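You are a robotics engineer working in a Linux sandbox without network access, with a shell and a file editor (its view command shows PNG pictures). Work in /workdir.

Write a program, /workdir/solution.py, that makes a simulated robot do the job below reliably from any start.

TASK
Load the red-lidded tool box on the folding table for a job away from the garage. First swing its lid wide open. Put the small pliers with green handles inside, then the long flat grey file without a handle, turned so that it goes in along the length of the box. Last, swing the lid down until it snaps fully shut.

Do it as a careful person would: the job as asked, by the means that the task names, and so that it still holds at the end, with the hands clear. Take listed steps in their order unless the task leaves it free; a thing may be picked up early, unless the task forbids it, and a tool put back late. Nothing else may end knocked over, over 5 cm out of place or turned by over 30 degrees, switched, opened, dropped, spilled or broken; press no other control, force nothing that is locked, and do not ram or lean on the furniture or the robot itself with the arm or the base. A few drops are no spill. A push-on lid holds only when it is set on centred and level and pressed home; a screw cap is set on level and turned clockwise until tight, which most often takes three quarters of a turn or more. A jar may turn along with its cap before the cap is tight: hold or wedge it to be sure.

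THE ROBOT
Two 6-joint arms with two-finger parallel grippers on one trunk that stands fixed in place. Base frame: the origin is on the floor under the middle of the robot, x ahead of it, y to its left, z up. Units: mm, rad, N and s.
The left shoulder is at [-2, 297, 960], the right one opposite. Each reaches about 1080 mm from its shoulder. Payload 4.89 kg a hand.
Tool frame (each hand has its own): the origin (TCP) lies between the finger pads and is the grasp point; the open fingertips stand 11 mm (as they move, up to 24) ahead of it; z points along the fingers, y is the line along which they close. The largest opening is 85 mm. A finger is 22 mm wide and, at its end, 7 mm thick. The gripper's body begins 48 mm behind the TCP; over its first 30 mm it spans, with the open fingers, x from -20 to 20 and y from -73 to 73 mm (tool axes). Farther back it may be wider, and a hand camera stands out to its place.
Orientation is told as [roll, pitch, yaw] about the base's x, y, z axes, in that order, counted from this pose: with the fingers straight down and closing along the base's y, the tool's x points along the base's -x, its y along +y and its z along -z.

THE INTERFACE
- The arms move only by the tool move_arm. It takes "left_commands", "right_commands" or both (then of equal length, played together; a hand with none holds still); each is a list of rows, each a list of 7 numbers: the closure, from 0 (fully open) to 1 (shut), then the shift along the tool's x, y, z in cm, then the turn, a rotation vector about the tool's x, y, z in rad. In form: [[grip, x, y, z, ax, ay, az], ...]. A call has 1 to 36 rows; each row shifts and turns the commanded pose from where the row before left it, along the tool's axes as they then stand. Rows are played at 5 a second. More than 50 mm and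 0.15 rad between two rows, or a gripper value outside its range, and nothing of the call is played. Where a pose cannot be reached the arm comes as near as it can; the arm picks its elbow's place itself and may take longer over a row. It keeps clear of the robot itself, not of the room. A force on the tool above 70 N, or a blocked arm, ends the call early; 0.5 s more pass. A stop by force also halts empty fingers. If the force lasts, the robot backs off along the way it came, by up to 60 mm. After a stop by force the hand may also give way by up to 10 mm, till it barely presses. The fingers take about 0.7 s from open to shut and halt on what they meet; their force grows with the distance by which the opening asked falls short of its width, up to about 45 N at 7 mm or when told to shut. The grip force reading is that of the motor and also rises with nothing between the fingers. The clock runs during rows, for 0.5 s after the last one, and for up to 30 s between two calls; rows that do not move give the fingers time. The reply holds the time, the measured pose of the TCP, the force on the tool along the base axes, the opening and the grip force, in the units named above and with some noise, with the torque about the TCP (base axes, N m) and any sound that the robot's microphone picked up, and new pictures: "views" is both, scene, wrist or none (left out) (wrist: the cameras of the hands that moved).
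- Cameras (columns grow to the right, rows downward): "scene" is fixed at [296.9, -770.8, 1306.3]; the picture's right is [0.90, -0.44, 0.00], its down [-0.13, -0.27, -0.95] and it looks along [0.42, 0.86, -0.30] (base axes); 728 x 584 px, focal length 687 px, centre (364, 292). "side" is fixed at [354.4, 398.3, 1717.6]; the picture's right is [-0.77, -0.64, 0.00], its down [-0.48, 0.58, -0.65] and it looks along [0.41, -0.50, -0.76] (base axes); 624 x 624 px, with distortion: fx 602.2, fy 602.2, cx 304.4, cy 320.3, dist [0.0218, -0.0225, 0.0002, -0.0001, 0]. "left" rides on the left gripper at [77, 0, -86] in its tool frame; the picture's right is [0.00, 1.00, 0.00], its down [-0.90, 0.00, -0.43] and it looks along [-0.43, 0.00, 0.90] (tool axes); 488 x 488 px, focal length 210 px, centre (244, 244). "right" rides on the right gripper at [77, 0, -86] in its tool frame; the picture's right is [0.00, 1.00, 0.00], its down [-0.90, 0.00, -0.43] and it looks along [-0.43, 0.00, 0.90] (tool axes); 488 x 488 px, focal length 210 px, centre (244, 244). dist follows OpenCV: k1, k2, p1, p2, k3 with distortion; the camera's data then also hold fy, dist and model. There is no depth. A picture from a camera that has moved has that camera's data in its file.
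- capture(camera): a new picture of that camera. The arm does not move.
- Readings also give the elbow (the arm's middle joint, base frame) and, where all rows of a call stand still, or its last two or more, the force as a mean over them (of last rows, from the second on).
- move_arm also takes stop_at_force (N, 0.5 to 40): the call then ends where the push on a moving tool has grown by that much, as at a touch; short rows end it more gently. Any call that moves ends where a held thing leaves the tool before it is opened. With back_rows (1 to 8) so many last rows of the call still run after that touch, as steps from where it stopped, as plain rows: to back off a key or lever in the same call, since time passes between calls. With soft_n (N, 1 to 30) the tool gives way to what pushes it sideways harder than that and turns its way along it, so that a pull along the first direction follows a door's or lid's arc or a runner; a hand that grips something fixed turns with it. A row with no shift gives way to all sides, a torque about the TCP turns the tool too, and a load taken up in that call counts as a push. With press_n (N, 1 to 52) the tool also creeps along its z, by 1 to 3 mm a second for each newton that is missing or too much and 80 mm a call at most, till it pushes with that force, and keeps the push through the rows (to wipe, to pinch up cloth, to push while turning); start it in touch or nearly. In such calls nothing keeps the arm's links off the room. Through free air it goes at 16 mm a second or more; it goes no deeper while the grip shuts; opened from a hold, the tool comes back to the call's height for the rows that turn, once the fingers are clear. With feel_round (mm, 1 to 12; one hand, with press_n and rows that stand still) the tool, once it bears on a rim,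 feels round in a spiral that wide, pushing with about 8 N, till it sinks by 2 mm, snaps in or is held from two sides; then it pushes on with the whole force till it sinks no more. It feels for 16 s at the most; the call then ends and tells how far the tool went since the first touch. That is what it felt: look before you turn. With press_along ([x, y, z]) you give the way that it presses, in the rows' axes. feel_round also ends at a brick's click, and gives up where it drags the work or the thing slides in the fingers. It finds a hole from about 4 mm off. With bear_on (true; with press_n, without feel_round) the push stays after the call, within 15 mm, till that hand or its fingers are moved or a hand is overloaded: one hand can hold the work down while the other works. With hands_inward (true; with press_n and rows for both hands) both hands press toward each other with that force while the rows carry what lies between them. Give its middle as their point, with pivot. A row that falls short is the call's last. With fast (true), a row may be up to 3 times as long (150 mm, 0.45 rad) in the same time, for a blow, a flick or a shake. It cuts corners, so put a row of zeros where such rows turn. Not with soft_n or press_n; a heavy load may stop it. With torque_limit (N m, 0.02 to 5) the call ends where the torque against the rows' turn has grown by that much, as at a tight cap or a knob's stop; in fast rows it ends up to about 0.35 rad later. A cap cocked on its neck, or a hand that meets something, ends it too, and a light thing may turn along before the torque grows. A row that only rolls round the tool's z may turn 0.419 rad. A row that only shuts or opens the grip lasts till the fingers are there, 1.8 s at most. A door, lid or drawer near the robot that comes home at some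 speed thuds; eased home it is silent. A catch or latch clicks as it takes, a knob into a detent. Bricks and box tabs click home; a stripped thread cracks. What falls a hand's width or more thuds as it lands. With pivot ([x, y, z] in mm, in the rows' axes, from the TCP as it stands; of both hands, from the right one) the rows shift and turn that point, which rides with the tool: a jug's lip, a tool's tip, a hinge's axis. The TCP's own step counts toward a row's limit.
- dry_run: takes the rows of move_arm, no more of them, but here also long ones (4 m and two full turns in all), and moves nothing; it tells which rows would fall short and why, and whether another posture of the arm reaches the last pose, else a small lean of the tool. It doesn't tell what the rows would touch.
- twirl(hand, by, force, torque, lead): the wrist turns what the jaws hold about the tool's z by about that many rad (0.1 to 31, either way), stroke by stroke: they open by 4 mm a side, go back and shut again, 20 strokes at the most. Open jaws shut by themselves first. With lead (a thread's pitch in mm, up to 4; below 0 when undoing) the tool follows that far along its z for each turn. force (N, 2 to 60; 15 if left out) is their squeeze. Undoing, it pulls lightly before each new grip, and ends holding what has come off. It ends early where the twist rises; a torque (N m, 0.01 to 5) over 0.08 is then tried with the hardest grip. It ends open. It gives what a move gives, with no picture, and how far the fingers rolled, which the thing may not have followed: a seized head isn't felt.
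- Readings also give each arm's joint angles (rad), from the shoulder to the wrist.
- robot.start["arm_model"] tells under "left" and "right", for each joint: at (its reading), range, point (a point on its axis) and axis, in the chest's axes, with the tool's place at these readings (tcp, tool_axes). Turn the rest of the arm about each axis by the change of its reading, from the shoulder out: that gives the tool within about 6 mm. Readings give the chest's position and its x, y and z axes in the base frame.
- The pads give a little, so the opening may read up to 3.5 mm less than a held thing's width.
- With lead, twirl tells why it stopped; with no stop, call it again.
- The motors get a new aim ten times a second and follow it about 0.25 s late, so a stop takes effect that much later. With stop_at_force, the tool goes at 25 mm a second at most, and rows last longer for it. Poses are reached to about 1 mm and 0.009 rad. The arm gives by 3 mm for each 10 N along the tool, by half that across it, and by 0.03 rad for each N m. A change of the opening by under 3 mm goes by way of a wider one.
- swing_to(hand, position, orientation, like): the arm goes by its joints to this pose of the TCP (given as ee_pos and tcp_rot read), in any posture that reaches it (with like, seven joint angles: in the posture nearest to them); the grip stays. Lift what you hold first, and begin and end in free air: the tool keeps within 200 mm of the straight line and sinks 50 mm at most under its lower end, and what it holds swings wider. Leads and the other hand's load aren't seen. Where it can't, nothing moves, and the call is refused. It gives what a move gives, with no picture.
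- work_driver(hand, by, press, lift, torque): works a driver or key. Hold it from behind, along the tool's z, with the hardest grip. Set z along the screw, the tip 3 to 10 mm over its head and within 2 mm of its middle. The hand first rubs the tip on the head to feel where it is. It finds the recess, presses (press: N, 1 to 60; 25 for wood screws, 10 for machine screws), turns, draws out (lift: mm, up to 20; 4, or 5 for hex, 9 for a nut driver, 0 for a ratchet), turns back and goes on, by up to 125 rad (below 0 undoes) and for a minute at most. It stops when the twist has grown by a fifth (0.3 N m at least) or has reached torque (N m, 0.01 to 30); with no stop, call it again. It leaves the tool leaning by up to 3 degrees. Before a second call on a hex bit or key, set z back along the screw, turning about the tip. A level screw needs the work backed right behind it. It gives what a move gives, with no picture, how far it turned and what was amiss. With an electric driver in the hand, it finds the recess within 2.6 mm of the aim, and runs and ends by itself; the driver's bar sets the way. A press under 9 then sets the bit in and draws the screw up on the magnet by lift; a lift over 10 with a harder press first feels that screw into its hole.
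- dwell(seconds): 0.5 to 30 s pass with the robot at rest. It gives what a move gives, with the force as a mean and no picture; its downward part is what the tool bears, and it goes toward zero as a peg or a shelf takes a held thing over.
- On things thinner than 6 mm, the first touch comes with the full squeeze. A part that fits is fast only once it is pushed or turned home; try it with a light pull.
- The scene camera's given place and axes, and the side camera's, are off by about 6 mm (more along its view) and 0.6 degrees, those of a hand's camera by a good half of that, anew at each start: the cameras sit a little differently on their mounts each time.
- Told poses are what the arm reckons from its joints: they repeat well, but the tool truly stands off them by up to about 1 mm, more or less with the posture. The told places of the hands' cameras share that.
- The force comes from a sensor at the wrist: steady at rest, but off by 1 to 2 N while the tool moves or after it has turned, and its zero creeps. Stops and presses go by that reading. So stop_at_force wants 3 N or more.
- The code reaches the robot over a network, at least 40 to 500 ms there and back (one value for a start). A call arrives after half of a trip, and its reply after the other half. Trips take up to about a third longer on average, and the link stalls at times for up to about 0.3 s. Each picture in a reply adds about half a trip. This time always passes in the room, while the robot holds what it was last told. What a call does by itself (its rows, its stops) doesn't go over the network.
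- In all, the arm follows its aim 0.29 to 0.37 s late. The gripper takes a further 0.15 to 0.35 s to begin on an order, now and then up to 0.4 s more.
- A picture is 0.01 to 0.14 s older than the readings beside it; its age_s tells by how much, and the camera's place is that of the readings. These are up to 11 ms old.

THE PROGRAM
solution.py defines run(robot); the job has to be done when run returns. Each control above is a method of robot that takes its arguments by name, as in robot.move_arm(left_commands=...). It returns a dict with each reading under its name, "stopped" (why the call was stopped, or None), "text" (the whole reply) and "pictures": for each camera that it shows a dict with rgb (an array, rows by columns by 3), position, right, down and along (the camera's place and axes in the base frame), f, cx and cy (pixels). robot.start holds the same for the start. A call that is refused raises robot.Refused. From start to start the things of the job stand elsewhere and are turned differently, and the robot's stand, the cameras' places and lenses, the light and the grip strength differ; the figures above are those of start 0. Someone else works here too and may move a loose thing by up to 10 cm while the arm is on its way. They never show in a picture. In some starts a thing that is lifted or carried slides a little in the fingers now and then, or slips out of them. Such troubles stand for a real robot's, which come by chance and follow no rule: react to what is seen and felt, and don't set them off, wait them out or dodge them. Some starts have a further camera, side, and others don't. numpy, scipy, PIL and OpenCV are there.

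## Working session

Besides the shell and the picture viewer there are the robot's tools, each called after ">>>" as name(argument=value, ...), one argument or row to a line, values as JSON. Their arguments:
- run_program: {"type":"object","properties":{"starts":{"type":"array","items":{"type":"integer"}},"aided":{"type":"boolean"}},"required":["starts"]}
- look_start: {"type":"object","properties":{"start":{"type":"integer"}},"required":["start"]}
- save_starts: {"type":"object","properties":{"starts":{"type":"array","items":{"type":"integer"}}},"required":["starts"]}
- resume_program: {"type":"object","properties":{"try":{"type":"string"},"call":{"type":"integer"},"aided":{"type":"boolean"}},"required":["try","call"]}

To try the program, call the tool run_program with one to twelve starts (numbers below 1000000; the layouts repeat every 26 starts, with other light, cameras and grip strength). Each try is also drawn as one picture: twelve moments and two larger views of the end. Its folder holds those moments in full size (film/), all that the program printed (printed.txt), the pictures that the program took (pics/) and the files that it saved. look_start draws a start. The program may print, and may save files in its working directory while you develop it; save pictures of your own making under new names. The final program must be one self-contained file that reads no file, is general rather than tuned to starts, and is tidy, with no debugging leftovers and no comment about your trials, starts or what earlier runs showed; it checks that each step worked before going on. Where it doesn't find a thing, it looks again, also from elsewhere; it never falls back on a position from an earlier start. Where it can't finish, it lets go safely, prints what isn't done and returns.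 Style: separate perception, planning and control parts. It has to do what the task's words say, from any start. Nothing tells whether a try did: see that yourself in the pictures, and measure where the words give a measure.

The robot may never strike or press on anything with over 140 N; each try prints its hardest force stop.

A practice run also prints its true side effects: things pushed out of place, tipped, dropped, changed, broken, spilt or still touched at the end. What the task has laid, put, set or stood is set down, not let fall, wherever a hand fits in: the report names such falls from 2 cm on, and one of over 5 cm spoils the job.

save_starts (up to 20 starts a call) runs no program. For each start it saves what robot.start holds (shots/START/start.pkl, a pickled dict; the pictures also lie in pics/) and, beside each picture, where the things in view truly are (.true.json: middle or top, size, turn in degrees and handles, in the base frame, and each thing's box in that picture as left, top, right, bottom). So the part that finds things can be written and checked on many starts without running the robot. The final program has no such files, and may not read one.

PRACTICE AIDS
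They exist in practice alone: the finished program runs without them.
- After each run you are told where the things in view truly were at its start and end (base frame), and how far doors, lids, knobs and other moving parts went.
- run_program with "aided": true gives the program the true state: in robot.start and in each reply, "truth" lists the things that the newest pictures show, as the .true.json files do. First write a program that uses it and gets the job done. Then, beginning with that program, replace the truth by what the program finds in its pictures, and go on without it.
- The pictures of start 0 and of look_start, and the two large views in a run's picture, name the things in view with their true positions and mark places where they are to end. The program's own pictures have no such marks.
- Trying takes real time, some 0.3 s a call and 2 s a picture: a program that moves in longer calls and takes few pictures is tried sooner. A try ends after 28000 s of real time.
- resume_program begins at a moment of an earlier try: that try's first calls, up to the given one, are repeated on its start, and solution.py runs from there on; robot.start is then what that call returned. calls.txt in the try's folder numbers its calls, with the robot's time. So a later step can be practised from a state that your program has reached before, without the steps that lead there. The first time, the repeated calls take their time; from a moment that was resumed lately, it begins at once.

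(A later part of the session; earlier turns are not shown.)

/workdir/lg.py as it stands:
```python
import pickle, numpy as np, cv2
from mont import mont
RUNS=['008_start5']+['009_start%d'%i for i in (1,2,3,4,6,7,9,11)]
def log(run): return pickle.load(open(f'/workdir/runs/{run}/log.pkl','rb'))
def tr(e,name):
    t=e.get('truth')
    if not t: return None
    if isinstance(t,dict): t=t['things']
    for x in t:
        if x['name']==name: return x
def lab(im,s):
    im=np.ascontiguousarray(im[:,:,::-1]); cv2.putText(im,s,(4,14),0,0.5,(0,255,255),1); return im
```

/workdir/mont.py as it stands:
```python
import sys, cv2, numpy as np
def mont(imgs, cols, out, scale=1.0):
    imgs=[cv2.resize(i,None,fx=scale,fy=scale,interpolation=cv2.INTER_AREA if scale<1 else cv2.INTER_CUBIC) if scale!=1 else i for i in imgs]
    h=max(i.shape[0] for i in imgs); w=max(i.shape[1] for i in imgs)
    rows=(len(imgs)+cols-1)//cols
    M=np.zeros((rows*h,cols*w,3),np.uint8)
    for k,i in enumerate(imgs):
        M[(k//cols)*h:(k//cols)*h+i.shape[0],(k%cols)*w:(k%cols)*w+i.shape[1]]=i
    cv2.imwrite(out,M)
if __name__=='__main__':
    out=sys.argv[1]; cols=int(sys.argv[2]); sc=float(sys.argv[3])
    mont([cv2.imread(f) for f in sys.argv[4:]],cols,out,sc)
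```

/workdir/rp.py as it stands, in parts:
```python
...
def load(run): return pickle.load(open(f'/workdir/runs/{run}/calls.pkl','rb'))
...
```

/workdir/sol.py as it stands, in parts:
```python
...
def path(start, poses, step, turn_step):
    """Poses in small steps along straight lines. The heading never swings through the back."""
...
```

>>> run_program(
  starts=[52,53,54,55,56,57,58,59,60,61,62,63],
)

```text
start 52: the program ran to its end; ended at 330 s after 149 calls; force stops 0; side effects: none; picture: runs/014_start52/film.png
truly, at the start (base frame, mm): tool box lid middle [823.0, -103.0, 907.0], turned to -0.0 degrees (shut 0.0, open 105.0); small pliers middle [722.0, 163.0, 746.0], turned 113.0 degrees; tool box middle [825.0, -103.0, 802.0], turned -90.0 degrees; flat file middle [625.0, 55.0, 742.0], turned -95.0 degrees
truly, at the end (base frame, mm): tool box lid middle [826.0, -99.0, 907.0], turned to -0.0 degrees (shut 0.0, open 105.0); small pliers middle [855.0, -37.0, 751.0], turned 88.0 degrees; tool box middle [827.0, -99.0, 802.0], turned -90.0 degrees; flat file middle [810.0, -112.0, 747.0], turned -90.0 degrees
truly, parts that move: tool box lid turns from 0 (shut) to 105 (open) degrees: -0 at the start, -0 to 105 on the way, -0 at the end; small pliers handle turns from 0 (shut) to -28 (open) degrees: 0 at the start, -1.8 to 0 on the way, -0.5 at the end; circlip pliers handle turns from 0 (shut) to -28 (open) degrees: -0 at the start, -0 to -0 on the way, -0 at the end; grinding disc turns from 0 (shut) to 360 (open) degrees: -0 at the start, -0 to -0 on the way, -0 at the end; locking pliers lever turns from 0 (shut) to -25 (open) degrees: -0 at the start, -0 to -0 on the way, -0 at the end
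Trying to lay the pliers in the box: the hand is no longer over the pliers.
Trying to lay the file in the box: what the right hand held has left its fingers.
Trying to lay the file in the box: what the right hand held has left its fingers.
Trying to lay the file in the box: what the right hand held has left its fingers.
The box is loaded and shut.

start 53: the program ran to its end; ended at 181 s after 72 calls; force stops 0; side effects: none; picture: runs/014_start53/film.png
truly, at the start (base frame, mm): tool box lid middle [773.0, -103.0, 907.0], turned to -0.0 degrees (shut 0.0, open 105.0); small pliers middle [672.0, 163.0, 746.0], turned 113.0 degrees; tool box middle [775.0, -103.0, 802.0], turned -90.0 degrees; flat file middle [596.0, 42.0, 742.0], turned -90.0 degrees
truly, at the end (base frame, mm): tool box lid middle [778.0, -99.0, 907.0], turned to -0.0 degrees (shut 0.0, open 105.0); small pliers middle [808.0, -51.0, 751.0], turned 90.0 degrees; tool box middle [779.0, -99.0, 802.0], turned -90.0 degrees; flat file middle [760.0, -138.0, 747.0], turned -91.0 degrees
truly, parts that move: tool box lid turns from 0 (shut) to 105 (open) degrees: -0 at the start, -0 to 105 on the way, -0 at the end; small pliers handle turns from 0 (shut) to -28 (open) degrees: 0 at the start, -1.4 to 0 on the way, -1.2 at the end; circlip pliers handle turns from 0 (shut) to -28 (open) degrees: -0 at the start, -0 to -0 on the way, -0 at the end; grinding disc turns from 0 (shut) to 360 (open) degrees: -0 at the start, -0 to -0 on the way, -0 at the end; locking pliers lever turns from 0 (shut) to -25 (open) degrees: -0 at the start, -0 to -0 on the way, -0 at the end
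The box is loaded and shut.

start 54: the program ran to its end; ended at 235 s after 91 calls; force stops 0; side effects: none; picture: runs/014_start54/film.png
truly, at the start (base frame, mm): tool box lid middle [773.0, -103.0, 907.0], turned to -0.0 degrees (shut 0.0, open 105.0); small pliers middle [672.0, 163.0, 746.0], turned 113.0 degrees; tool box middle [775.0, -103.0, 802.0], turned -90.0 degrees; flat file middle [574.0, 73.0, 742.0], turned -92.0 degrees
truly, at the end (base frame, mm): tool box lid middle [774.0, -102.0, 907.0], turned to -0.0 degrees (shut 0.0, open 105.0); small pliers middle [805.0, -56.0, 751.0], turned 91.0 degrees; tool box middle [776.0, -102.0, 802.0], turned -90.0 degrees; flat file middle [762.0, -126.0, 747.0], turned -90.0 degrees
truly, parts that move: tool box lid turns from 0 (shut) to 105 (open) degrees: -0 at the start, -0 to 105 on the way, -0 at the end; small pliers handle turns from 0 (shut) to -28 (open) degrees: 0 at the start, -0.8 to 0 on the way, -0.6 at the end; circlip pliers handle turns from 0 (shut) to -28 (open) degrees: -0 at the start, -0 to -0 on the way, -0 at the end; grinding disc turns from 0 (shut) to 360 (open) degrees: -0 at the start, -0 to -0 on the way, -0 at the end; locking pliers lever turns from 0 (shut) to -25 (open) degrees: -0 at the start, -0 to -0 on the way, -0 at the end
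Trying to lay the file in the box: what the right hand held has left its fingers.
The box is loaded and shut.

start 55: the program ran to its end; ended at 172 s after 72 calls; force stops 0; side effects: none; picture: runs/014_start55/film.png
truly, at the start (base frame, mm): tool box lid middle [773.0, -53.0, 907.0], turned to -0.0 degrees (shut 0.0, open 105.0); small pliers middle [672.0, 213.0, 746.0], turned 113.0 degrees; tool box middle [775.0, -53.0, 802.0], turned -90.0 degrees; flat file middle [592.0, -38.0, 742.0], turned -81.0 degrees
truly, at the end (base frame, mm): tool box lid middle [774.0, -52.0, 907.0], turned to -0.0 degrees (shut 0.0, open 105.0); small pliers middle [805.0, -3.0, 751.0], turned 90.0 degrees; tool box middle [776.0, -52.0, 802.0], turned -90.0 degrees; flat file middle [761.0, -76.0, 747.0], turned -91.0 degrees
truly, parts that move: tool box lid turns from 0 (shut) to 105 (open) degrees: -0 at the start, -0 to 105 on the way, -0 at the end; small pliers handle turns from 0 (shut) to -28 (open) degrees: 0 at the start, -1.8 to 0 on the way, -1.8 at the end; circlip pliers handle turns from 0 (shut) to -28 (open) degrees: -0 at the start, -0 to -0 on the way, -0 at the end; grinding disc turns from 0 (shut) to 360 (open) degrees: -0 at the start, -0 to -0 on the way, -0 at the end; locking pliers lever turns from 0 (shut) to -25 (open) degrees: -0 at the start, -0 to -0 on the way, -0 at the end
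The box is loaded and shut.

start 56: the program ran to its end; ended at 165 s after 72 calls; force stops 0; side effects: none; picture: runs/014_start56/film.png
truly, at the start (base frame, mm): tool box lid middle [823.0, -103.0, 907.0], turned to -0.0 degrees (shut 0.0, open 105.0); small pliers middle [722.0, 163.0, 746.0], turned 113.0 degrees; tool box middle [825.0, -103.0, 802.0], turned -90.0 degrees; flat file middle [642.0, 80.0, 742.0], turned -86.0 degrees
truly, at the end (base frame, mm): tool box lid middle [825.0, -100.0, 907.0], turned to -0.0 degrees (shut 0.0, open 105.0); small pliers middle [856.0, -55.0, 751.0], turned 91.0 degrees; tool box middle [826.0, -100.0, 802.0], turned -90.0 degrees; flat file middle [812.0, -126.0, 747.0], turned -90.0 degrees
truly, parts that move: tool box lid turns from 0 (shut) to 105 (open) degrees: -0 at the start, -0 to 105 on the way, -0 at the end; small pliers handle turns from 0 (shut) to -28 (open) degrees: 0 at the start, -2.3 to 0 on the way, -2.2 at the end; circlip pliers handle turns from 0 (shut) to -28 (open) degrees: -0 at the start, -0 to -0 on the way, -0 at the end; grinding disc turns from 0 (shut) to 360 (open) degrees: -0 at the start, -0 to -0 on the way, -0 at the end; locking pliers lever turns from 0 (shut) to -25 (open) degrees: -0 at the start, -0 to -0 on the way, -0 at the end
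The box is loaded and shut.

start 57: the program ran to its end; ended at 471 s after 224 calls; force stops 0; side effects: none; picture: runs/014_start57/film.png
truly, at the start (base frame, mm): tool box lid middle [823.0, -53.0, 907.0], turned to -0.0 degrees (shut 0.0, open 105.0); small pliers middle [722.0, 213.0, 746.0], turned 113.0 degrees; tool box middle [825.0, -53.0, 802.0], turned -90.0 degrees; flat file middle [674.0, -1.0, 742.0], turned -97.0 degrees
truly, at the end (base frame, mm): tool box lid middle [825.0, -52.0, 907.0], turned to -0.0 degrees (shut 0.0, open 105.0); small pliers middle [860.0, -3.0, 751.0], turned 96.0 degrees; tool box middle [826.0, -52.0, 802.0], turned -90.0 degrees; flat file middle [836.0, -62.0, 747.0], turned -85.0 degrees
truly, parts that move: tool box lid turns from 0 (shut) to 105 (open) degrees: -0 at the start, -0 to 105 on the way, -0 at the end; small pliers handle turns from 0 (shut) to -28 (open) degrees: 0 at the start, -1.6 to 0 on the way, 0 at the end; circlip pliers handle turns from 0 (shut) to -28 (open) degrees: -0 at the start, -0 to -0 on the way, -0 at the end; grinding disc turns from 0 (shut) to 360 (open) degrees: -0 at the start, -0 to -0 on the way, -0 at the end; locking pliers lever turns from 0 (shut) to -25 (open) degrees: -0 at the start, -0 to -0 on the way, -0 at the end
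Trying to lay the pliers in the box: what the left hand held has left its fingers.
Trying to lay the pliers in the box: what the left hand held has left its fingers.
Trying to lay the pliers in the box: the hand is no longer over the pliers.
Trying to lay the file in the box: what the right hand held has left its fingers.
Trying to lay the file in the box: what the right hand held has left its fingers.
Trying to lay the file in the box: the fingers closed to 0 mm, so not on the file.
Trying to lay the file in the box: the hand is no longer over the file.
Trying to lay the file in the box: the fingers closed to 0 mm, so not on the file.
Trying to lay the file in the box: the hand is no longer over the file.
Trying to lay the file in the box: no file to be seen under the hand.
Not done: lay the file in the box.

start 58: the program ran to its end; ended at 321 s after 140 calls; force stops 0; side effects: none; picture: runs/014_start58/film.png
truly, at the start (base frame, mm): tool box lid middle [773.0, -52.0, 907.0], turned to -0.0 degrees (shut 0.0, open 105.0); small pliers middle [672.0, 213.0, 746.0], turned 113.0 degrees; tool box middle [775.0, -52.0, 802.0], turned -90.0 degrees; flat file middle [622.0, -17.0, 742.0], turned -94.0 degrees
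truly, at the end (base frame, mm): tool box lid middle [775.0, -51.0, 907.0], turned to -0.0 degrees (shut 0.0, open 105.0); small pliers middle [804.0, -3.0, 751.0], turned 91.0 degrees; tool box middle [776.0, -51.0, 802.0], turned -90.0 degrees; flat file middle [760.0, -92.0, 747.0], turned -91.0 degrees
truly, parts that move: tool box lid turns from 0 (shut) to 105 (open) degrees: -0 at the start, -0 to 105 on the way, -0 at the end; small pliers handle turns from 0 (shut) to -28 (open) degrees: 0 at the start, -1.5 to 0 on the way, -1.1 at the end; circlip pliers handle turns from 0 (shut) to -28 (open) degrees: -0 at the start, -0 to -0 on the way, -0 at the end; grinding disc turns from 0 (shut) to 360 (open) degrees: -0 at the start, -0 to -0 on the way, -0 at the end; locking pliers lever turns from 0 (shut) to -25 (open) degrees: -0 at the start, -0 to -0 on the way, -0 at the end
Trying to lay the file in the box: what the right hand held has left its fingers.
Trying to lay the file in the box: what the right hand held has left its fingers.
Trying to lay the file in the box: the hand is no longer over the file.
The box is loaded and shut.

start 59: the program ran to its end; ended at 171 s after 73 calls; force stops 0; side effects: none; picture: runs/014_start59/film.png
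truly, at the start (base frame, mm): tool box lid middle [773.0, -53.0, 907.0], turned to -0.0 degrees (shut 0.0, open 105.0); small pliers middle [672.0, 213.0, 746.0], turned 113.0 degrees; tool box middle [775.0, -53.0, 802.0], turned -90.0 degrees; flat file middle [601.0, 253.0, 742.0], turned -91.0 degrees
truly, at the end (base frame, mm): tool box lid middle [777.0, -51.0, 907.0], turned to -0.0 degrees (shut 0.0, open 105.0); small pliers middle [809.0, -3.0, 751.0], turned 91.0 degrees; tool box middle [778.0, -51.0, 802.0], turned -90.0 degrees; flat file middle [762.0, -76.0, 747.0], turned -90.0 degrees
truly, parts that move: tool box lid turns from 0 (shut) to 105 (open) degrees: -0 at the start, -0 to 105 on the way, -0 at the end; small pliers handle turns from 0 (shut) to -28 (open) degrees: 0 at the start, -0.8 to 0 on the way, -0.3 at the end; circlip pliers handle turns from 0 (shut) to -28 (open) degrees: -0 at the start, -0 to -0 on the way, -0 at the end; grinding disc turns from 0 (shut) to 360 (open) degrees: -0 at the start, -0 to -0 on the way, -0 at the end; locking pliers lever turns from 0 (shut) to -25 (open) degrees: -0 at the start, -0 to -0 on the way, -0 at the end
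The box is loaded and shut.

start 60: the program ran to its end; ended at 228 s after 107 calls; force stops 0; side effects: none; picture: runs/014_start60/film.png
truly, at the start (base frame, mm): tool box lid middle [773.0, -152.0, 907.0], turned to -0.0 degrees (shut 0.0, open 105.0); small pliers middle [672.0, 113.0, 746.0], turned 113.0 degrees; tool box middle [775.0, -152.0, 802.0], turned -90.0 degrees; flat file middle [582.0, 61.0, 742.0], turned -86.0 degrees
truly, at the end (base frame, mm): tool box lid middle [776.0, -150.0, 907.0], turned to -0.0 degrees (shut 0.0, open 105.0); small pliers middle [806.0, -90.0, 751.0], turned 89.0 degrees; tool box middle [777.0, -150.0, 802.0], turned -90.0 degrees; flat file middle [760.0, -160.0, 747.0], turned -91.0 degrees
truly, parts that move: tool box lid turns from 0 (shut) to 105 (open) degrees: -0 at the start, -0 to 105 on the way, -0 at the end; small pliers handle turns from 0 (shut) to -28 (open) degrees: 0 at the start, -0.3 to 0 on the way, -0.2 at the end; circlip pliers handle turns from 0 (shut) to -28 (open) degrees: -0 at the start, -0 to -0 on the way, -0 at the end; grinding disc turns from 0 (shut) to 360 (open) degrees: -0 at the start, -0 to -0 on the way, -0 at the end; locking pliers lever turns from 0 (shut) to -25 (open) degrees: -0 at the start, -0 to -0 on the way, -0 at the end
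Trying to lay the pliers in the box: the hand is no longer over the pliers.
Trying to lay the file in the box: no file to be seen under the hand.
The box is loaded and shut.

start 61: the program ran to its end; ended at 184 s after 73 calls; force stops 0; side effects: none; picture: runs/014_start61/film.png
truly, at the start (base frame, mm): tool box lid middle [773.0, -103.0, 907.0], turned to -0.0 degrees (shut 0.0, open 105.0); small pliers middle [672.0, 163.0, 746.0], turned 113.0 degrees; tool box middle [775.0, -103.0, 802.0], turned -90.0 degrees; flat file middle [589.0, 94.0, 742.0], turned -88.0 degrees
truly, at the end (base frame, mm): tool box lid middle [775.0, -103.0, 907.0], turned to -0.0 degrees (shut 0.0, open 105.0); small pliers middle [805.0, -55.0, 751.0], turned 90.0 degrees; tool box middle [777.0, -103.0, 802.0], turned -90.0 degrees; flat file middle [758.0, -127.0, 747.0], turned -91.0 degrees
truly, parts that move: tool box lid turns from 0 (shut) to 105 (open) degrees: -0 at the start, -0 to 105 on the way, -0 at the end; small pliers handle turns from 0 (shut) to -28 (open) degrees: 0 at the start, -0.4 to 0 on the way, 0 at the end; circlip pliers handle turns from 0 (shut) to -28 (open) degrees: -0 at the start, -0 to -0 on the way, -0 at the end; grinding disc turns from 0 (shut) to 360 (open) degrees: -0 at the start, -0 to -0 on the way, -0 at the end; locking pliers lever turns from 0 (shut) to -25 (open) degrees: -0 at the start, -0 to -0 on the way, -0 at the end
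The box is loaded and shut.

start 62: the program ran to its end; ended at 161 s after 72 calls; force stops 0; side effects: none; picture: runs/014_start62/film.png
truly, at the start (base frame, mm): tool box lid middle [823.0, -103.0, 907.0], turned to -0.0 degrees (shut 0.0, open 105.0); small pliers middle [722.0, 163.0, 746.0], turned 113.0 degrees; tool box middle [825.0, -103.0, 802.0], turned -90.0 degrees; flat file middle [642.0, 13.0, 742.0], turned -94.0 degrees
truly, at the end (base frame, mm): tool box lid middle [828.0, -101.0, 907.0], turned to -0.0 degrees (shut 0.0, open 105.0); small pliers middle [858.0, -52.0, 751.0], turned 90.0 degrees; tool box middle [830.0, -101.0, 802.0], turned -90.0 degrees; flat file middle [812.0, -111.0, 747.0], turned -90.0 degrees
truly, parts that move: tool box lid turns from 0 (shut) to 105 (open) degrees: -0 at the start, -0 to 105 on the way, -0 at the end; small pliers handle turns from 0 (shut) to -28 (open) degrees: 0 at the start, -2.5 to 0 on the way, -2.5 at the end; circlip pliers handle turns from 0 (shut) to -28 (open) degrees: -0 at the start, -0 to -0 on the way, -0 at the end; grinding disc turns from 0 (shut) to 360 (open) degrees: -0 at the start, -0 to -0 on the way, -0 at the end; locking pliers lever turns from 0 (shut) to -25 (open) degrees: -0 at the start, -0 to -0 on the way, -0 at the end
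The box is loaded and shut.

start 63: the program ran to its end; ended at 176 s after 72 calls; force stops 0; side effects: none; picture: runs/014_start63/film.png
truly, at the start (base frame, mm): tool box lid middle [773.0, -102.0, 907.0], turned to -0.0 degrees (shut 0.0, open 105.0); small pliers middle [672.0, 163.0, 746.0], turned 113.0 degrees; tool box middle [775.0, -102.0, 802.0], turned -90.0 degrees; flat file middle [596.0, -44.0, 742.0], turned -105.0 degrees
truly, at the end (base frame, mm): tool box lid middle [776.0, -100.0, 907.0], turned to -0.0 degrees (shut 0.0, open 105.0); small pliers middle [808.0, -50.0, 751.0], turned 91.0 degrees; tool box middle [778.0, -100.0, 802.0], turned -90.0 degrees; flat file middle [764.0, -112.0, 747.0], turned -90.0 degrees
truly, parts that move: tool box lid turns from 0 (shut) to 105 (open) degrees: -0 at the start, -0 to 105 on the way, -0 at the end; small pliers handle turns from 0 (shut) to -28 (open) degrees: 0 at the start, -1.8 to 0 on the way, -1.8 at the end; circlip pliers handle turns from 0 (shut) to -28 (open) degrees: -0 at the start, -0 to -0 on the way, -0 at the end; grinding disc turns from 0 (shut) to 360 (open) degrees: -0 at the start, -0 to -0 on the way, -0 at the end; locking pliers lever turns from 0 (shut) to -25 (open) degrees: -0 at the start, -0 to -0 on the way, -0 at the end
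The box is loaded and shut.
```

```bash
cd /workdir && for s in 52 54 57 58; do echo == $s; grep -B3 "held thing" runs/014_start$s/log.txt | grep -v "^--" | grep -v "touch\|SEE" | sed 's/stow.transfer.//' | cut -c1-170; done
```

```text
== 52
65 take t=146.2 r n=2 p=[626.1, 80.4, 764.3] F=[0.0, 1.0, -1.0] o=38.3  
66 take/set_opening t=148.4 r n=4 p=[626.2, 80.4, 764.4] F=[0.8, 1.5, 0.1] o=24.4  
67 carry t=150.1 r n=4 p=[626.4, 79.3, 783.8] F=[0.6, 0.6, -2.0] o=24.4  
68 carry t=152.9 r n=17 p=[677.6, 34.4, 926.0] F=[1.1, 0.0, -0.8] o=0.0 stopped in row 11 (right hand): the held thing left the tool; the commanded pose is now th ['heard
92 take t=204.4 r n=2 p=[638.1, 65.1, 764.2] F=[1.0, -0.5, -0.2] o=38.0  
93 take/set_opening t=206.4 r n=4 p=[638.0, 65.1, 764.5] F=[0.5, -0.8, 0.5] o=24.4  
94 carry t=208.0 r n=4 p=[638.9, 65.1, 783.8] F=[0.7, 0.1, -0.1] o=0.0 stopped in row 4 (right hand): the held thing left the tool; the commanded pose is now the 
109 take t=239.2 r n=2 p=[640.3, 64.9, 764.0] F=[-0.7, -0.1, -0.1] o=38.3  
110 take/set_opening t=241.2 r n=4 p=[640.7, 64.8, 764.4] F=[-1.6, 0.0, 1.3] o=24.4  
111 carry t=242.8 r n=4 p=[641.9, 64.5, 783.7] F=[-0.6, 0.1, -1.9] o=24.4  
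112 carry t=244.8 r n=17 p=[641.9, 64.7, 908.3] F=[-0.1, -0.8, 0.3] o=0.0 stopped in row 7 (right hand): the held thing left the tool; the commanded pose is now the 
== 54
51 take t=129.8 r n=2 p=[572.2, 99.4, 763.3] F=[0.5, -0.7, -0.3] o=38.2  
52 take/set_opening t=132.2 r n=4 p=[572.2, 99.5, 763.7] F=[0.1, -0.2, 0.3] o=24.6  
53 carry t=134.1 r n=4 p=[573.8, 98.6, 781.2] F=[0.0, 0.0, -0.3] o=0.0  
54 carry t=135.3 r n=19 p=[573.7, 98.8, 781.4] F=[0.3, 0.0, -0.7] o=0.0 stopped in row 1 (right hand): the held thing left the tool; the commanded pose is now the 
== 57
28 take t=60.9 l n=2 p=[701.5, 234.0, 764.4] F=[-0.5, 0.4, -0.5] o=21.5  
29 take/set_opening t=63.1 l n=4 p=[701.5, 233.9, 764.4] F=[-0.5, -0.3, -0.5] o=12.6  
30 carry t=64.7 l n=4 p=[700.6, 234.0, 783.1] F=[-0.4, 0.4, -1.4] o=12.6  
31 carry t=66.8 l n=19 p=[700.3, 250.3, 915.4] F=[-0.2, 0.3, 0.2] o=0.0 stopped in row 8 (left hand): the held thing left the tool; the commanded pose is now the  
48 take t=100.3 l n=2 p=[692.7, 247.6, 764.5] F=[-0.2, 1.3, -1.2] o=22.6  
49 take/set_opening t=102.3 l n=4 p=[692.7, 247.6, 764.5] F=[-0.6, 0.6, -1.0] o=12.6  
50 carry t=103.9 l n=4 p=[692.1, 246.9, 783.4] F=[-0.2, -0.2, -2.6] o=12.6  
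51 carry t=106.2 l n=19 p=[698.8, 237.1, 922.1] F=[-0.2, 0.0, -0.8] o=0.0 stopped in row 9 (left hand): the held thing left the tool; the commanded pose is now the  
113 take t=242.8 r n=2 p=[646.4, 10.0, 762.6] F=[-0.1, 0.0, -0.8] o=38.1  
114 take/set_opening t=245.0 r n=4 p=[646.3, 10.1, 763.0] F=[-1.0, 0.5, 1.0] o=24.4  
115 carry t=246.7 r n=4 p=[647.5, 10.5, 781.9] F=[0.0, 0.0, -3.0] o=24.4  
116 carry t=248.7 r n=15 p=[648.6, 11.3, 911.1] F=[0.9, 0.3, -0.8] o=0.0 stopped in row 8 (right hand): the held thing left the tool; the commanded pose is now the 
133 carry t=281.9 r n=4 p=[642.9, -1.7, 782.2] F=[0.1, 0.1, -2.3] o=24.8  
134 carry t=285.7 r n=15 p=[811.6, -69.0, 921.4] F=[0.2, 0.5, -2.2] o=24.8  
135 carry/set_down t=291.8 r n=14 p=[812.0, -69.0, 787.8] F=[-0.8, -0.3, -0.8] o=24.8  
== 58
59 take t=136.0 r n=2 p=[592.0, 9.3, 764.0] F=[0.5, 0.4, 0.6] o=38.0  
60 take/set_opening t=138.2 r n=4 p=[592.2, 9.3, 764.3] F=[0.2, 0.5, 0.4] o=24.4  
61 carry t=139.8 r n=4 p=[592.7, 8.9, 782.3] F=[0.3, 0.6, -2.1] o=24.4  
62 carry t=142.4 r n=15 p=[636.6, -5.6, 924.2] F=[-0.4, 0.7, -0.3] o=0.0 stopped in row 10 (right hand): the held thing left the tool; the commanded pose is now th ['hear
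88 carry t=200.7 r n=4 p=[595.9, 3.1, 781.7] F=[0.3, 0.6, -2.1] o=24.4  
89 carry t=204.5 r n=15 p=[759.3, -50.9, 923.3] F=[0.6, -0.4, -2.8] o=24.4  
90 carry/set_down t=210.8 r n=14 p=[759.9, -51.0, 787.7] F=[-0.4, 0.5, -1.4] o=24.4  
```

```bash
cd /workdir && sed -n '/^134 /,$p' runs/014_start57/log.txt | grep -v "can_reach" | sed 's/stow.//; s/stopped in row \([0-9]*\) (\w* hand): the/STOP\1/' | cut -c1-140 | head -75; echo; sed -n '/^89 /,/^120 /p' runs/014_start58/log.txt | grep -v "can_reach" | sed 's/stow.//; s/stopped in row \([0-9]*\) (\w* hand): the/STOP\1/' | cut -c1-140
```

```text
134 transfer/carry t=285.7 r n=15 p=[811.6, -69.0, 921.4] F=[0.2, 0.5, -2.2] o=24.8  
135 transfer/carry/set_down t=291.8 r n=14 p=[812.0, -69.0, 787.8] F=[-0.8, -0.3, -0.8] o=24.8  
136 transfer/carry/set_down/touch t=294.2 r n=10 p=[812.0, -67.8, 771.5] F=[0.3, 0.4, 1.9] o=0.0 STOP9 held thing left the tool; the command
137 transfer/set_opening t=296.2 r n=4 p=[811.9, -67.8, 771.5] F=[0.7, -0.1, -0.3] o=34.0  
138 transfer t=298.6 r n=8 p=[811.9, -67.7, 922.7] F=[1.4, 0.1, 0.7] o=34.0  
139 check_from_afar/check_box/look_from t=303.4 r n=20 p=[699.0, -53.9, 1139.3] F=[1.9, 0.9, -0.4] o=85.1  
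140 check_from_afar/check_box/look_from capture 
   BOX [830.9 -51.9 738.9  -0.4 105. ] 
142 search/look_from t=306.6 r n=8 p=[813.3, -67.3, 938.7] F=[2.2, 0.1, -0.8] o=85.1  
143 search/look_from capture 
   SEE file in=True q=0.72/0.5 (array([835.2, -37.6]), 95) 
146 transfer t=311.6 r n=13 p=[835.1, -38.2, 923.2] F=[4.7, -0.5, -1.7] o=37.7  
147 transfer/take/creep t=317.9 r n=15 p=[835.0, -38.0, 790.5] F=[0.8, 0.5, 0.3] o=37.7  
148 transfer/take capture 
   SEE file in=True q=0.44/0.4 (array([833.7, -37.3]), 96) 
149 transfer/take t=319.9 r n=2 p=[834.0, -37.5, 782.0] F=[-0.3, -0.5, 0.5] o=37.7  
150 transfer/take/touch t=321.7 r n=8 p=[834.3, -37.6, 775.4] F=[0.2, -0.3, 0.6] o=38.1 STOP6 force on the tool changed by as much as was as
151 transfer/take t=322.9 r n=2 p=[833.5, -37.3, 776.4] F=[0.6, -0.5, 0.0] o=37.7  
152 transfer/take/set_opening t=325.1 r n=4 p=[833.6, -37.4, 776.4] F=[-0.2, -0.3, -0.7] o=0.0  
153 transfer/set_opening t=327.3 r n=4 p=[833.6, -37.3, 776.5] F=[0.2, -0.2, -0.9] o=34.0  
154 transfer t=329.5 r n=7 p=[833.5, -37.3, 922.8] F=[0.8, -0.2, -0.5] o=34.0  
155 check_from_afar/check_box/look_from t=334.1 r n=19 p=[697.5, -52.4, 1139.0] F=[-1.9, 2.1, 0.3] o=85.1  
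156 check_from_afar/check_box/look_from capture 
   BOX [829.7 -51.2 738.9  -0.4 105. ] 
158 search/look_from t=337.3 r n=8 p=[812.8, -37.6, 938.2] F=[-1.7, 1.3, 1.0] o=85.1  
159 search/look_from capture 
   SEE file in=True q=0.70/0.5 (array([833.3, -38.8]), 96) 
162 transfer t=342.5 r n=14 p=[833.1, -38.7, 923.1] F=[-3.1, 0.3, 2.0] o=38.1  
163 transfer/take/creep t=348.8 r n=15 p=[833.1, -38.8, 789.9] F=[-0.1, 0.9, 0.6] o=38.1  
164 transfer/take capture 
   SEE file in=True q=0.55/0.4 (array([ 880.3, -148.3]), 85) 
165 transfer/set_opening t=351.4 r n=4 p=[833.1, -38.8, 789.9] F=[-0.1, 0.7, 0.8] o=34.0  
166 transfer t=353.6 r n=7 p=[833.5, -38.6, 923.3] F=[-0.4, 0.2, -0.5] o=34.0  
167 check_from_afar/check_box/look_from t=358.5 r n=21 p=[697.5, -51.8, 1138.4] F=[1.1, 2.0, -1.6] o=84.7  
168 check_from_afar/check_box/look_from capture 
   BOX [830.3 -51.5 738.9  -0.3 105. ] 
170 search/look_from t=361.7 r n=8 p=[812.8, -149.6, 939.7] F=[2.2, 0.3, -1.7] o=84.7  
171 search/look_from capture 
   SEE file in=True q=0.70/0.5 (array([833.5, -38.3]), 96) 
173 search/look_from t=364.4 r n=4 p=[813.4, -38.3, 938.8] F=[1.7, 0.3, -1.1] o=84.7  
174 search/look_from capture 
   SEE file in=True q=0.66/0.5 (array([834.4, -37.7]), 96) 
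177 transfer t=369.5 r n=13 p=[832.9, -23.2, 923.4] F=[3.3, -0.8, -1.9] o=38.5  
178 transfer/take/creep t=375.8 r n=15 p=[832.7, -22.8, 790.6] F=[0.5, -0.5, 0.2] o=38.5  
179 transfer/take capture 
   SEE file in=True q=0.45/0.4 (array([831.7, -39. ]), 97) 
180 transfer/take t=377.8 r n=2 p=[830.2, -24.0, 782.4] F=[0.0, -0.3, 0.1] o=38.5  
181 transfer/take/touch t=379.4 r n=8 p=[830.5, -24.2, 777.9] F=[-0.6, -0.5, 1.2] o=38.5 STOP5 force on the tool changed by as much as was a
182 transfer/take t=380.6 r n=2 p=[830.5, -24.0, 778.7] F=[0.0, 0.0, -0.6] o=38.5  
183 transfer/take/set_opening t=382.9 r n=4 p=[830.5, -24.0, 778.7] F=[0.3, -0.1, -0.5] o=0.0  
184 transfer/set_opening t=385.1 r n=4 p=[830.5, -24.0, 778.7] F=[0.2, 0.1, -0.7] o=34.0  
185 transfer t=387.3 r n=7 p=[829.9, -24.1, 923.0] F=[0.5, 0.0, 0.5] o=34.0  
186 check_from_afar/check_box/look_from t=391.9 r n=19 p=[698.4, -53.7, 1138.7] F=[-2.9, 1.9, 0.7] o=84.7  
187 check_from_afar/check_box/look_from capture 
   BOX [830.3 -51.4 738.9  -0.3 105. ] 
189 search/look_from t=395.0 r n=8 p=[812.7, -38.7, 938.9] F=[-1.5, 0.7, 0.7] o=84.7  
190 search/look_from capture 
   SEE file in=True q=0.70/0.5 (array([833.2, -37.8]), 96) 
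193 transfer t=400.3 r n=14 p=[831.5, -24.2, 923.2] F=[-4.6, 0.8, 2.1] o=37.7  
194 transfer/take/creep t=406.6 r n=15 p=[832.1, -24.2, 790.7] F=[1.4, 0.3, 0.2] o=37.7  
195 transfer/take capture 
   SEE file in=True q=0.47/0.4 (array([ 883.9, -129.5]), 87) 
196 transfer/set_opening t=409.4 r n=4 p=[832.2, -24.1, 790.7] F=[1.0, 0.4, 0.1] o=33.7  
197 transfer t=411.6 r n=7 p=[831.9, -23.8, 922.6] F=[0.4, 0.8, -0.3] o=33.7  
198 check_from_afar/check_box/look_from t=416.6 r n=21 p=[696.5, -53.4, 1138.7] F=[2.6, 1.2, -2.2] o=84.7  
199 check_from_afar/check_box/look_from capture 
   BOX [830.3 -51.9 738.9  -0.3 105. ] 
201 search/look_from t=419.7 r n=8 p=[812.9, -130.2, 938.2] F=[2.4, -1.1, -1.8] o=84.7  
202 search/look_from capture 
   SEE file in=True q=0.72/0.5 (array([834. , -37.2]), 95) 
204 search/look_from t=422.4 r n=4 p=[812.6, -36.8, 939.4] F=[2.6, -0.9, -1.4] o=84.7  
205 search/look_from capture 
   SEE file in=True q=0.71/0.5 (array([833.3, -37.3]), 96) 
208 transfer t=427.4 r n=13 p=[835.6, -51.3, 922.5] F=[4.2, -0.2, -2.8] o=37.7  
209 transfer/take/creep t=433.7 r n=15 p=[834.3, -51.6, 790.7] F=[0.1, 0.3, 0.4] o=37.7  

89 transfer/carry t=204.5 r n=15 p=[759.3, -50.9, 923.3] F=[0.6, -0.4, -2.8] o=24.4  
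90 transfer/carry/set_down t=210.8 r n=14 p=[759.9, -51.0, 787.7] F=[-0.4, 0.5, -1.4] o=24.4  
91 transfer/carry/set_down/touch t=212.5 r n=9 p=[759.4, -50.4, 780.1] F=[0.7, 0.0, -0.2] o=0.0 STOP5 held thing left the tool; the commande
92 transfer/set_opening t=214.7 r n=4 p=[759.3, -50.4, 780.0] F=[0.4, -0.4, -1.1] o=33.9  
93 transfer t=216.9 r n=7 p=[759.7, -50.0, 922.7] F=[0.6, 0.1, 0.5] o=33.9  
94 check_from_afar/check_box/look_from t=221.8 r n=20 p=[644.7, -49.4, 1139.2] F=[1.7, 5.4, 0.0] o=84.7  
95 check_from_afar/check_box/look_from capture 
   BOX [777.6 -49.3 739.4  -0.9 105. ] 
97 search/look_from t=225.1 r n=8 p=[759.7, -50.6, 939.0] F=[0.9, 4.7, 0.2] o=84.7  
98 search/look_from capture 
   SEE file in=True q=0.66/0.5 (array([752.7, -65.6]), 91) 
101 transfer t=230.3 r n=13 p=[753.1, -65.1, 924.0] F=[0.7, 0.4, 0.2] o=38.0  
102 transfer/take/creep t=236.7 r n=15 p=[753.0, -65.5, 790.6] F=[-0.6, -0.8, -0.5] o=38.0  
103 transfer/take capture 
   SEE file in=True q=0.51/0.4 (array([ 752.7, -117.6]), 92) 
104 transfer/set_opening t=239.3 r n=4 p=[753.1, -65.5, 790.8] F=[0.1, -0.8, -0.2] o=33.1  
105 transfer t=241.5 r n=7 p=[753.0, -65.5, 923.1] F=[-0.8, -0.7, 0.7] o=33.1  
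106 check_from_afar/check_box/look_from t=246.1 r n=19 p=[646.3, -50.0, 1139.7] F=[0.5, 3.9, -0.5] o=85.3  
107 check_from_afar/check_box/look_from capture 
   BOX [776.4 -49.6 739.4  -0.7 105. ] 
109 search/look_from t=249.4 r n=8 p=[760.8, -117.7, 939.4] F=[0.0, 3.9, 0.9] o=85.3  
110 search/look_from capture 
   SEE file in=True q=0.76/0.5 (array([752.3, -65.1]), 93) 
113 transfer t=254.9 r n=14 p=[752.3, -65.3, 923.8] F=[0.8, 9.3, 1.7] o=38.0  
114 transfer/take/creep t=261.2 r n=15 p=[752.2, -65.1, 791.2] F=[0.3, -0.5, 0.6] o=38.0  
115 transfer/take capture 
   SEE file in=True q=0.48/0.4 (array([751.1, -65.6]), 91) 
116 transfer/take t=263.3 r n=2 p=[751.0, -65.7, 783.1] F=[0.1, 0.4, -0.3] o=38.0  
117 transfer/take/touch t=265.6 r n=8 p=[750.9, -64.7, 767.2] F=[0.5, 0.5, 1.2] o=38.0 STOP8 force on the tool changed by as much as was ask
118 transfer/take t=266.8 r n=2 p=[750.8, -64.7, 768.2] F=[0.2, 0.4, -0.1] o=38.0  
119 transfer/take/set_opening t=269.1 r n=4 p=[750.7, -64.6, 768.6] F=[-0.9, 0.8, 0.9] o=24.4  
120 transfer/carry t=270.7 r n=4 p=[752.7, -65.6, 786.2] F=[-0.8, 0.2, -1.4] o=24.4  
```

```bash
cd /workdir && cat > t26.py <<'E'
from rp import *
import glob, os
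for d in sorted(sum((glob.glob('runs/'+p) for p in sys.argv[1:]),[])):
    run=os.path.basename(d)
    if not os.path.exists(d+'/calls.pkl'): continue
    s,c=load(run); who=[l.split()[1] for l in open(d+'/log.txt') if l[0].isdigit()]
    out=[]
    for i,(w,(n,kw,r)) in enumerate(zip(who,c)):
        if isinstance(r,str) or n!='move_arm': continue
        side=next(k[:-9] for k in kw if k.endswith('_commands'))
        if w.endswith('take/set_opening') and r[side+'_opening']>5:
            seq=[]
            for w2,(n2,kw2,r2) in list(zip(who,c))[i+1:i+7]:
                if 'carry' not in w2 or n2!='move_arm': break
                seq.append('X' if r2[side+'_opening']<5 else '.')
            out.append(f"{'P' if r[side+'_opening']<18 else 'F'}{side[0]}{r[side+'_grasp_force']:.0f}{''.join(seq)}")
    print(run,' '.join(out))
E
python t26.py '014*' '011*' '010*'; grep -A16 "^right_ee_pos\|held thing" /dev/null; python - <<'E'
import pickle
s,c=pickle.load(open('/workdir/runs/014_start57/calls.pkl','rb'))
for k in (133,134,135,136):
    r=c[k-1][2]; print(k,r['right_force'],r['right_torque'],r['right_tcp_rot'],r['right_opening'],r['right_grasp_force'])
print(c[135][2]['text'][:900])
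s,c=pickle.load(open('/workdir/runs/014_start58/calls.pkl','rb'))
for k in (87,88,89,90,91):
    r=c[k-1][2]; print(k,r['right_force'],r['right_torque'],r['right_tcp_rot'],r['right_opening'],r['right_grasp_force'])
E
```

```text
010_start26 Pl32.... Fr31....
010_start31 Pl20.... Fr21....
011_start27 Pl25..... Fr25....
011_start28 Pl27.... Fr27....
011_start31 Pl20.... Fr21.X
011_start33 Pl42..... Fl41....
011_start37 Pl28.... Fr29....
011_start41 
014_start52 Pl40..... Fr41.X Fr40X Fr41.X Fr41....
014_start53 Pl42.... Fr42....
014_start54 Pl28..... Fr28XX Fr28....
014_start55 Pl20.... Fr20....
014_start56 Pl38.... Fr38....
014_start57 Pl29.X Pl30.X Pl29.... Fr30.X Fr30...X
014_start58 Pl42.... Fr41.X Fr42...X Fr42....
014_start59 Pl38..... Fl38....
014_start60 Pr31..... Fr31....
014_start61 Pl39..... Fr38....
014_start62 Pl44.... Fr44....
014_start63 Pl31.... Fr31....
133 [0.1, 0.1, -2.3] [-0.04, 0.06, -0.02] [-0.003, 0.007, 1.457] 24.8 29.7
134 [0.2, 0.5, -2.2] [-0.1, 0.05, 0.01] [-0.003, -0.009, 1.566] 24.8 30.1
135 [-0.8, -0.3, -0.8] [0.1, -0.08, -0.01] [0.002, -0.002, 1.575] 24.8 29.9
136 [0.3, 0.4, 1.9] [-0.03, 0.0, -0.01] [-0.004, 0.011, 1.574] 0.0 23.8
clock: 294.2
left_ee_pos: [381.0, 380.3, 1250.3]
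left_tcp_rot: [-0.002, 0.003, 0.001]
left_force: [-2.8, 1.4, -2.2]
left_torque: [-0.23, -0.48, -0.07]
left_opening: 85.1
left_grasp_force: 0.1
left_joint angles: [-0.305, -0.41, 0.0, 1.607, 1.194, 1.571, -0.302]
left_elbow: [-99.9, 362.1, 1350.0]
right_ee_pos: [812.0, -67.8, 771.5]
right_tcp_rot: [-0.004, 0.011, 1.574]
right_force: [0.3, 0.4, 1.9]
right_torque: [-0.03, 0.0, -0.01]
right_opening: 0.0
right_grasp_force: 23.8
right_joint angles: [0.279, 1.03, 0.0, 0.976, 2.005, 1.581, -1.295]
right_elbow: [407.9, -312.8, 1179.0]
right joints allow a turn about the tool's z of: [4.363, -1.745]
chest position: [0.0, -0.0, 960.1]
chest axes: [[1.0, 0.0, 0.0], [0.0, 1.0, 0.0], [0.0, 0.0, 1.0]]
stopped in row 9 (right hand): the held thing left the tool; the commanded pose is now the measured one
87 [0.3, 1.4, -0.6] [-0.22, 0.01, -0.02] [-0.002, 0.0, -1.356] 24.4 41.8
88 [0.3, 0.6, -2.1] [-0.05, 0.05, -0.03] [0.003, -0.005, -1.356] 24.4 41.8
89 [0.6, -0.4, -2.8] [0.08, 0.1, -0.02] [0.002, 0.0, -1.578] 24.4 41.5
90 [-0.4, 0.5, -1.4] [-0.02, -0.07, 0.03] [0.002, 0.0, -1.578] 24.4 41.6
91 [0.7, 0.0, -0.2] [0.0, 0.07, -0.03] [-0.006, 0.003, -1.569] 0.0 33.8
```

```bash
cd /workdir && for s in 52 54 57 58 60; do echo == $s; grep "SEE\|drag/\|/drag " runs/014_start$s/log.txt | sed 's/array//; s/SEE//' | cut -c1-90 | head -24; done
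```

```text
== 52
    pliers in=False q=0.88/0.6 (([723.5, 177.8]), 113) 
    file in=False q=0.88/0.6 (([629.3,  79.3]), 85) 
    pliers in=False q=0.97/0.6 (([722.6, 174.2]), 114) 
    pliers in=False q=0.87/0.4 (([708.5, 206.7]), -65) 
    pliers in=False q=0.97/0.6 (([722.6, 174.8]), 114) 
    pliers in=False q=0.97/0.4 (([721.8, 177.9]), 115) 
    pliers in=True q=0.85/0.5 (([857.9, -28.5]), 89) 
    file in=False q=0.86/0.6 (([627.3,  80. ]), 84) 
    file in=False q=0.69/0.4 (([626. ,  79.1]), 84) 
    file in=True q=0.28/0.5 (([814.3, -18.4]), 89) 
    file in=False q=0.82/0.6 (([666.8,  39.6]), 81) 
80 stow/drag_clear/drag t=181.5 r n=11 p=[640.7, 65.6, 768.0] F=[0.7, -0.3, 7.6] o=49.9  
    file in=True q=0.16/0.5 (([838.7, -17.9]), 90) 
    file in=False q=0.86/0.6 (([638.7,  65.4]), 82) 
    file in=False q=0.73/0.4 (([638.,  64.]), 81) 
    file in=True q=0.13/0.5 (([897.3, -24. ]), 89) 
    file in=False q=0.87/0.6 (([641.9,  64.6]), 81) 
    file in=False q=0.78/0.4 (([640.8,  64.3]), 81) 
    file in=True q=0.14/0.5 (([889. , -18.1]), 92) 
    file in=False q=0.87/0.6 (([638.5,  65.4]), 78) 
    file in=False q=0.78/0.4 (([638.1,  65. ]), 78) 
    file in=True q=0.63/0.5 (([809.4, -88.9]), 90) 
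== 54
    pliers in=False q=0.88/0.6 (([671.3, 175.9]), 113) 
    file in=False q=0.87/0.6 (([573.3,  98.7]), 86) 
    pliers in=False q=0.99/0.6 (([672. , 175.8]), 113) 
    pliers in=False q=0.95/0.4 (([672.4, 176. ]), 112) 
    pliers in=True q=0.85/0.5 (([808.1, -44.9]), 91) 
    file in=False q=0.83/0.6 (([573.4,  99.2]), 87) 
    file in=False q=0.76/0.4 (([572.2, 100.3]), 87) 
    file in=True q=0.16/0.5 (([823.3, -23.5]), 78) 
    file in=False q=0.84/0.6 (([574.6,  96.3]), 88) 
    file in=False q=0.77/0.4 (([574.3,  99.3]), 88) 
    file in=True q=0.71/0.5 (([ 760.9, -100.7]), 90) 
== 57
    pliers in=False q=0.84/0.6 (([723. , 226.6]), 113) 
    file in=False q=0.78/0.6 (([678. ,  23.1]), 85) 
    pliers in=False q=0.95/0.6 (([720.7, 225.3]), 114) 
    pliers in=False q=0.94/0.4 (([720.4, 227.1]), 114) 
    pliers in=True q=0.00/0.5 None 
    pliers in=False q=0.96/0.6 (([712. , 239.1]), 114) 
    pliers in=False q=0.93/0.4 (([712.8, 239.2]), 112) 
    pliers in=True q=0.00/0.5 None 
    pliers in=False q=0.94/0.6 (([696. , 256.6]), 109) 
    pliers in=False q=0.95/0.4 (([685. , 289.1]), -74) 
    pliers in=True q=0.00/0.5 None 
    pliers in=False q=0.98/0.6 (([696.6, 256.2]), 109) 
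    pliers in=False q=0.92/0.4 (([695.8, 258. ]), 109) 
    pliers in=True q=0.91/0.5 (([860.4,   6.3]), 90) 
    file in=False q=0.78/0.6 (([677.1,  23.7]), 84) 
101 stow/drag_clear/drag t=219.8 r n=9 p=[647.6, 24.2, 766.4] F=[4.0, 0.1, 7.4] o=50.3  
    file in=False q=0.82/0.6 (([649.2,  24.5]), 84) 
    file in=False q=0.90/0.4 (([648.6,  24.6]), 84) 
    file in=True q=0.28/0.5 (([ 900.5, -131.5]), 92) 
    file in=False q=0.84/0.6 (([646.7,  26.1]), 83) 
    file in=False q=0.87/0.4 (([646.6,  25.6]), 84) 
    file in=True q=0.72/0.5 (([835.2, -37.6]), 95) 
    file in=True q=0.44/0.4 (([833.7, -37.3]), 96) 
    file in=True q=0.70/0.5 (([833.3, -38.8]), 96) 
== 58
    pliers in=False q=0.88/0.6 (([671.5, 226.8]), 113) 
    file in=False q=0.80/0.6 (([622.1,   9.8]), 86) 
    pliers in=False q=0.93/0.6 (([671.6, 226.7]), 114) 
    pliers in=False q=0.95/0.4 (([672.7, 225.9]), 114) 
    pliers in=True q=0.87/0.5 (([809.1,   9.9]), 91) 
    file in=False q=0.82/0.6 (([622. ,   7.8]), 86) 
47 stow/drag_clear/drag t=112.8 r n=9 p=[596.1, 7.5, 767.7] F=[3.8, -1.0, 9.9] o=50.5  
    file in=False q=0.85/0.6 (([593.1,   9.4]), 88) 
    file in=False q=0.71/0.4 (([592.2,   9.9]), 88) 
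    file in=True q=0.28/0.5 (([ 847. , -134.2]), 92) 
    file in=False q=0.85/0.6 (([633.6,  -7. ]), 88) 
74 stow/drag_clear/drag t=173.1 r n=15 p=[590.8, -39.9, 767.2] F=[1.1, 4.4, 7.9] o=51.3  
    file in=True q=0.37/0.5 (([ 848.1, -151.4]), 90) 
    file in=False q=0.83/0.6 (([598.5, -10.5]), 102) 
    file in=False q=0.76/0.4 (([599.9, -10.7]), 102) 
    file in=True q=0.66/0.5 (([752.7, -65.6]), 91) 
    file in=True q=0.51/0.4 (([ 752.7, -117.6]), 92) 
    file in=True q=0.76/0.5 (([752.3, -65.1]), 93) 
    file in=True q=0.48/0.4 (([751.1, -65.6]), 91) 
    file in=True q=0.67/0.5 (([759.3, -67.4]), 88) 
== 60
    pliers in=False q=0.85/0.6 (([673.9, 125.2]), 113) 
    file in=False q=0.89/0.6 (([582.1,  84.2]), 94) 
    pliers in=False q=0.76/0.6 (([671.9, 126. ]), 113) 
    pliers in=False q=0.86/0.4 (([659.4, 157.3]), -64) 
    pliers in=False q=0.88/0.6 (([672.3, 125. ]), 114) 
    pliers in=False q=0.93/0.4 (([671.9, 125.7]), 114) 
    pliers in=True q=0.88/0.5 (([808.5, -79.8]), 89) 
    file in=False q=0.85/0.6 (([579.5,  85.5]), 94) 
    file in=False q=0.36/0.4 (([584.9,  72.4]), 150) 
    file in=False q=0.87/0.6 (([595.3,   0.7]), 94) 
    file in=False q=0.86/0.6 (([595.8,   1.3]), 94) 
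73 stow/drag_clear/drag t=151.6 r n=4 p=[594.8, 1.8, 767.0] F=[3.4, -0.3, 7.3] o=50.8  
    file in=False q=0.86/0.6 (([586.9,   0.3]), 94) 
    file in=False q=0.81/0.4 (([588. ,   0.9]), 94) 
    file in=True q=0.70/0.5 (([ 758.7, -137.2]), 90) 
```

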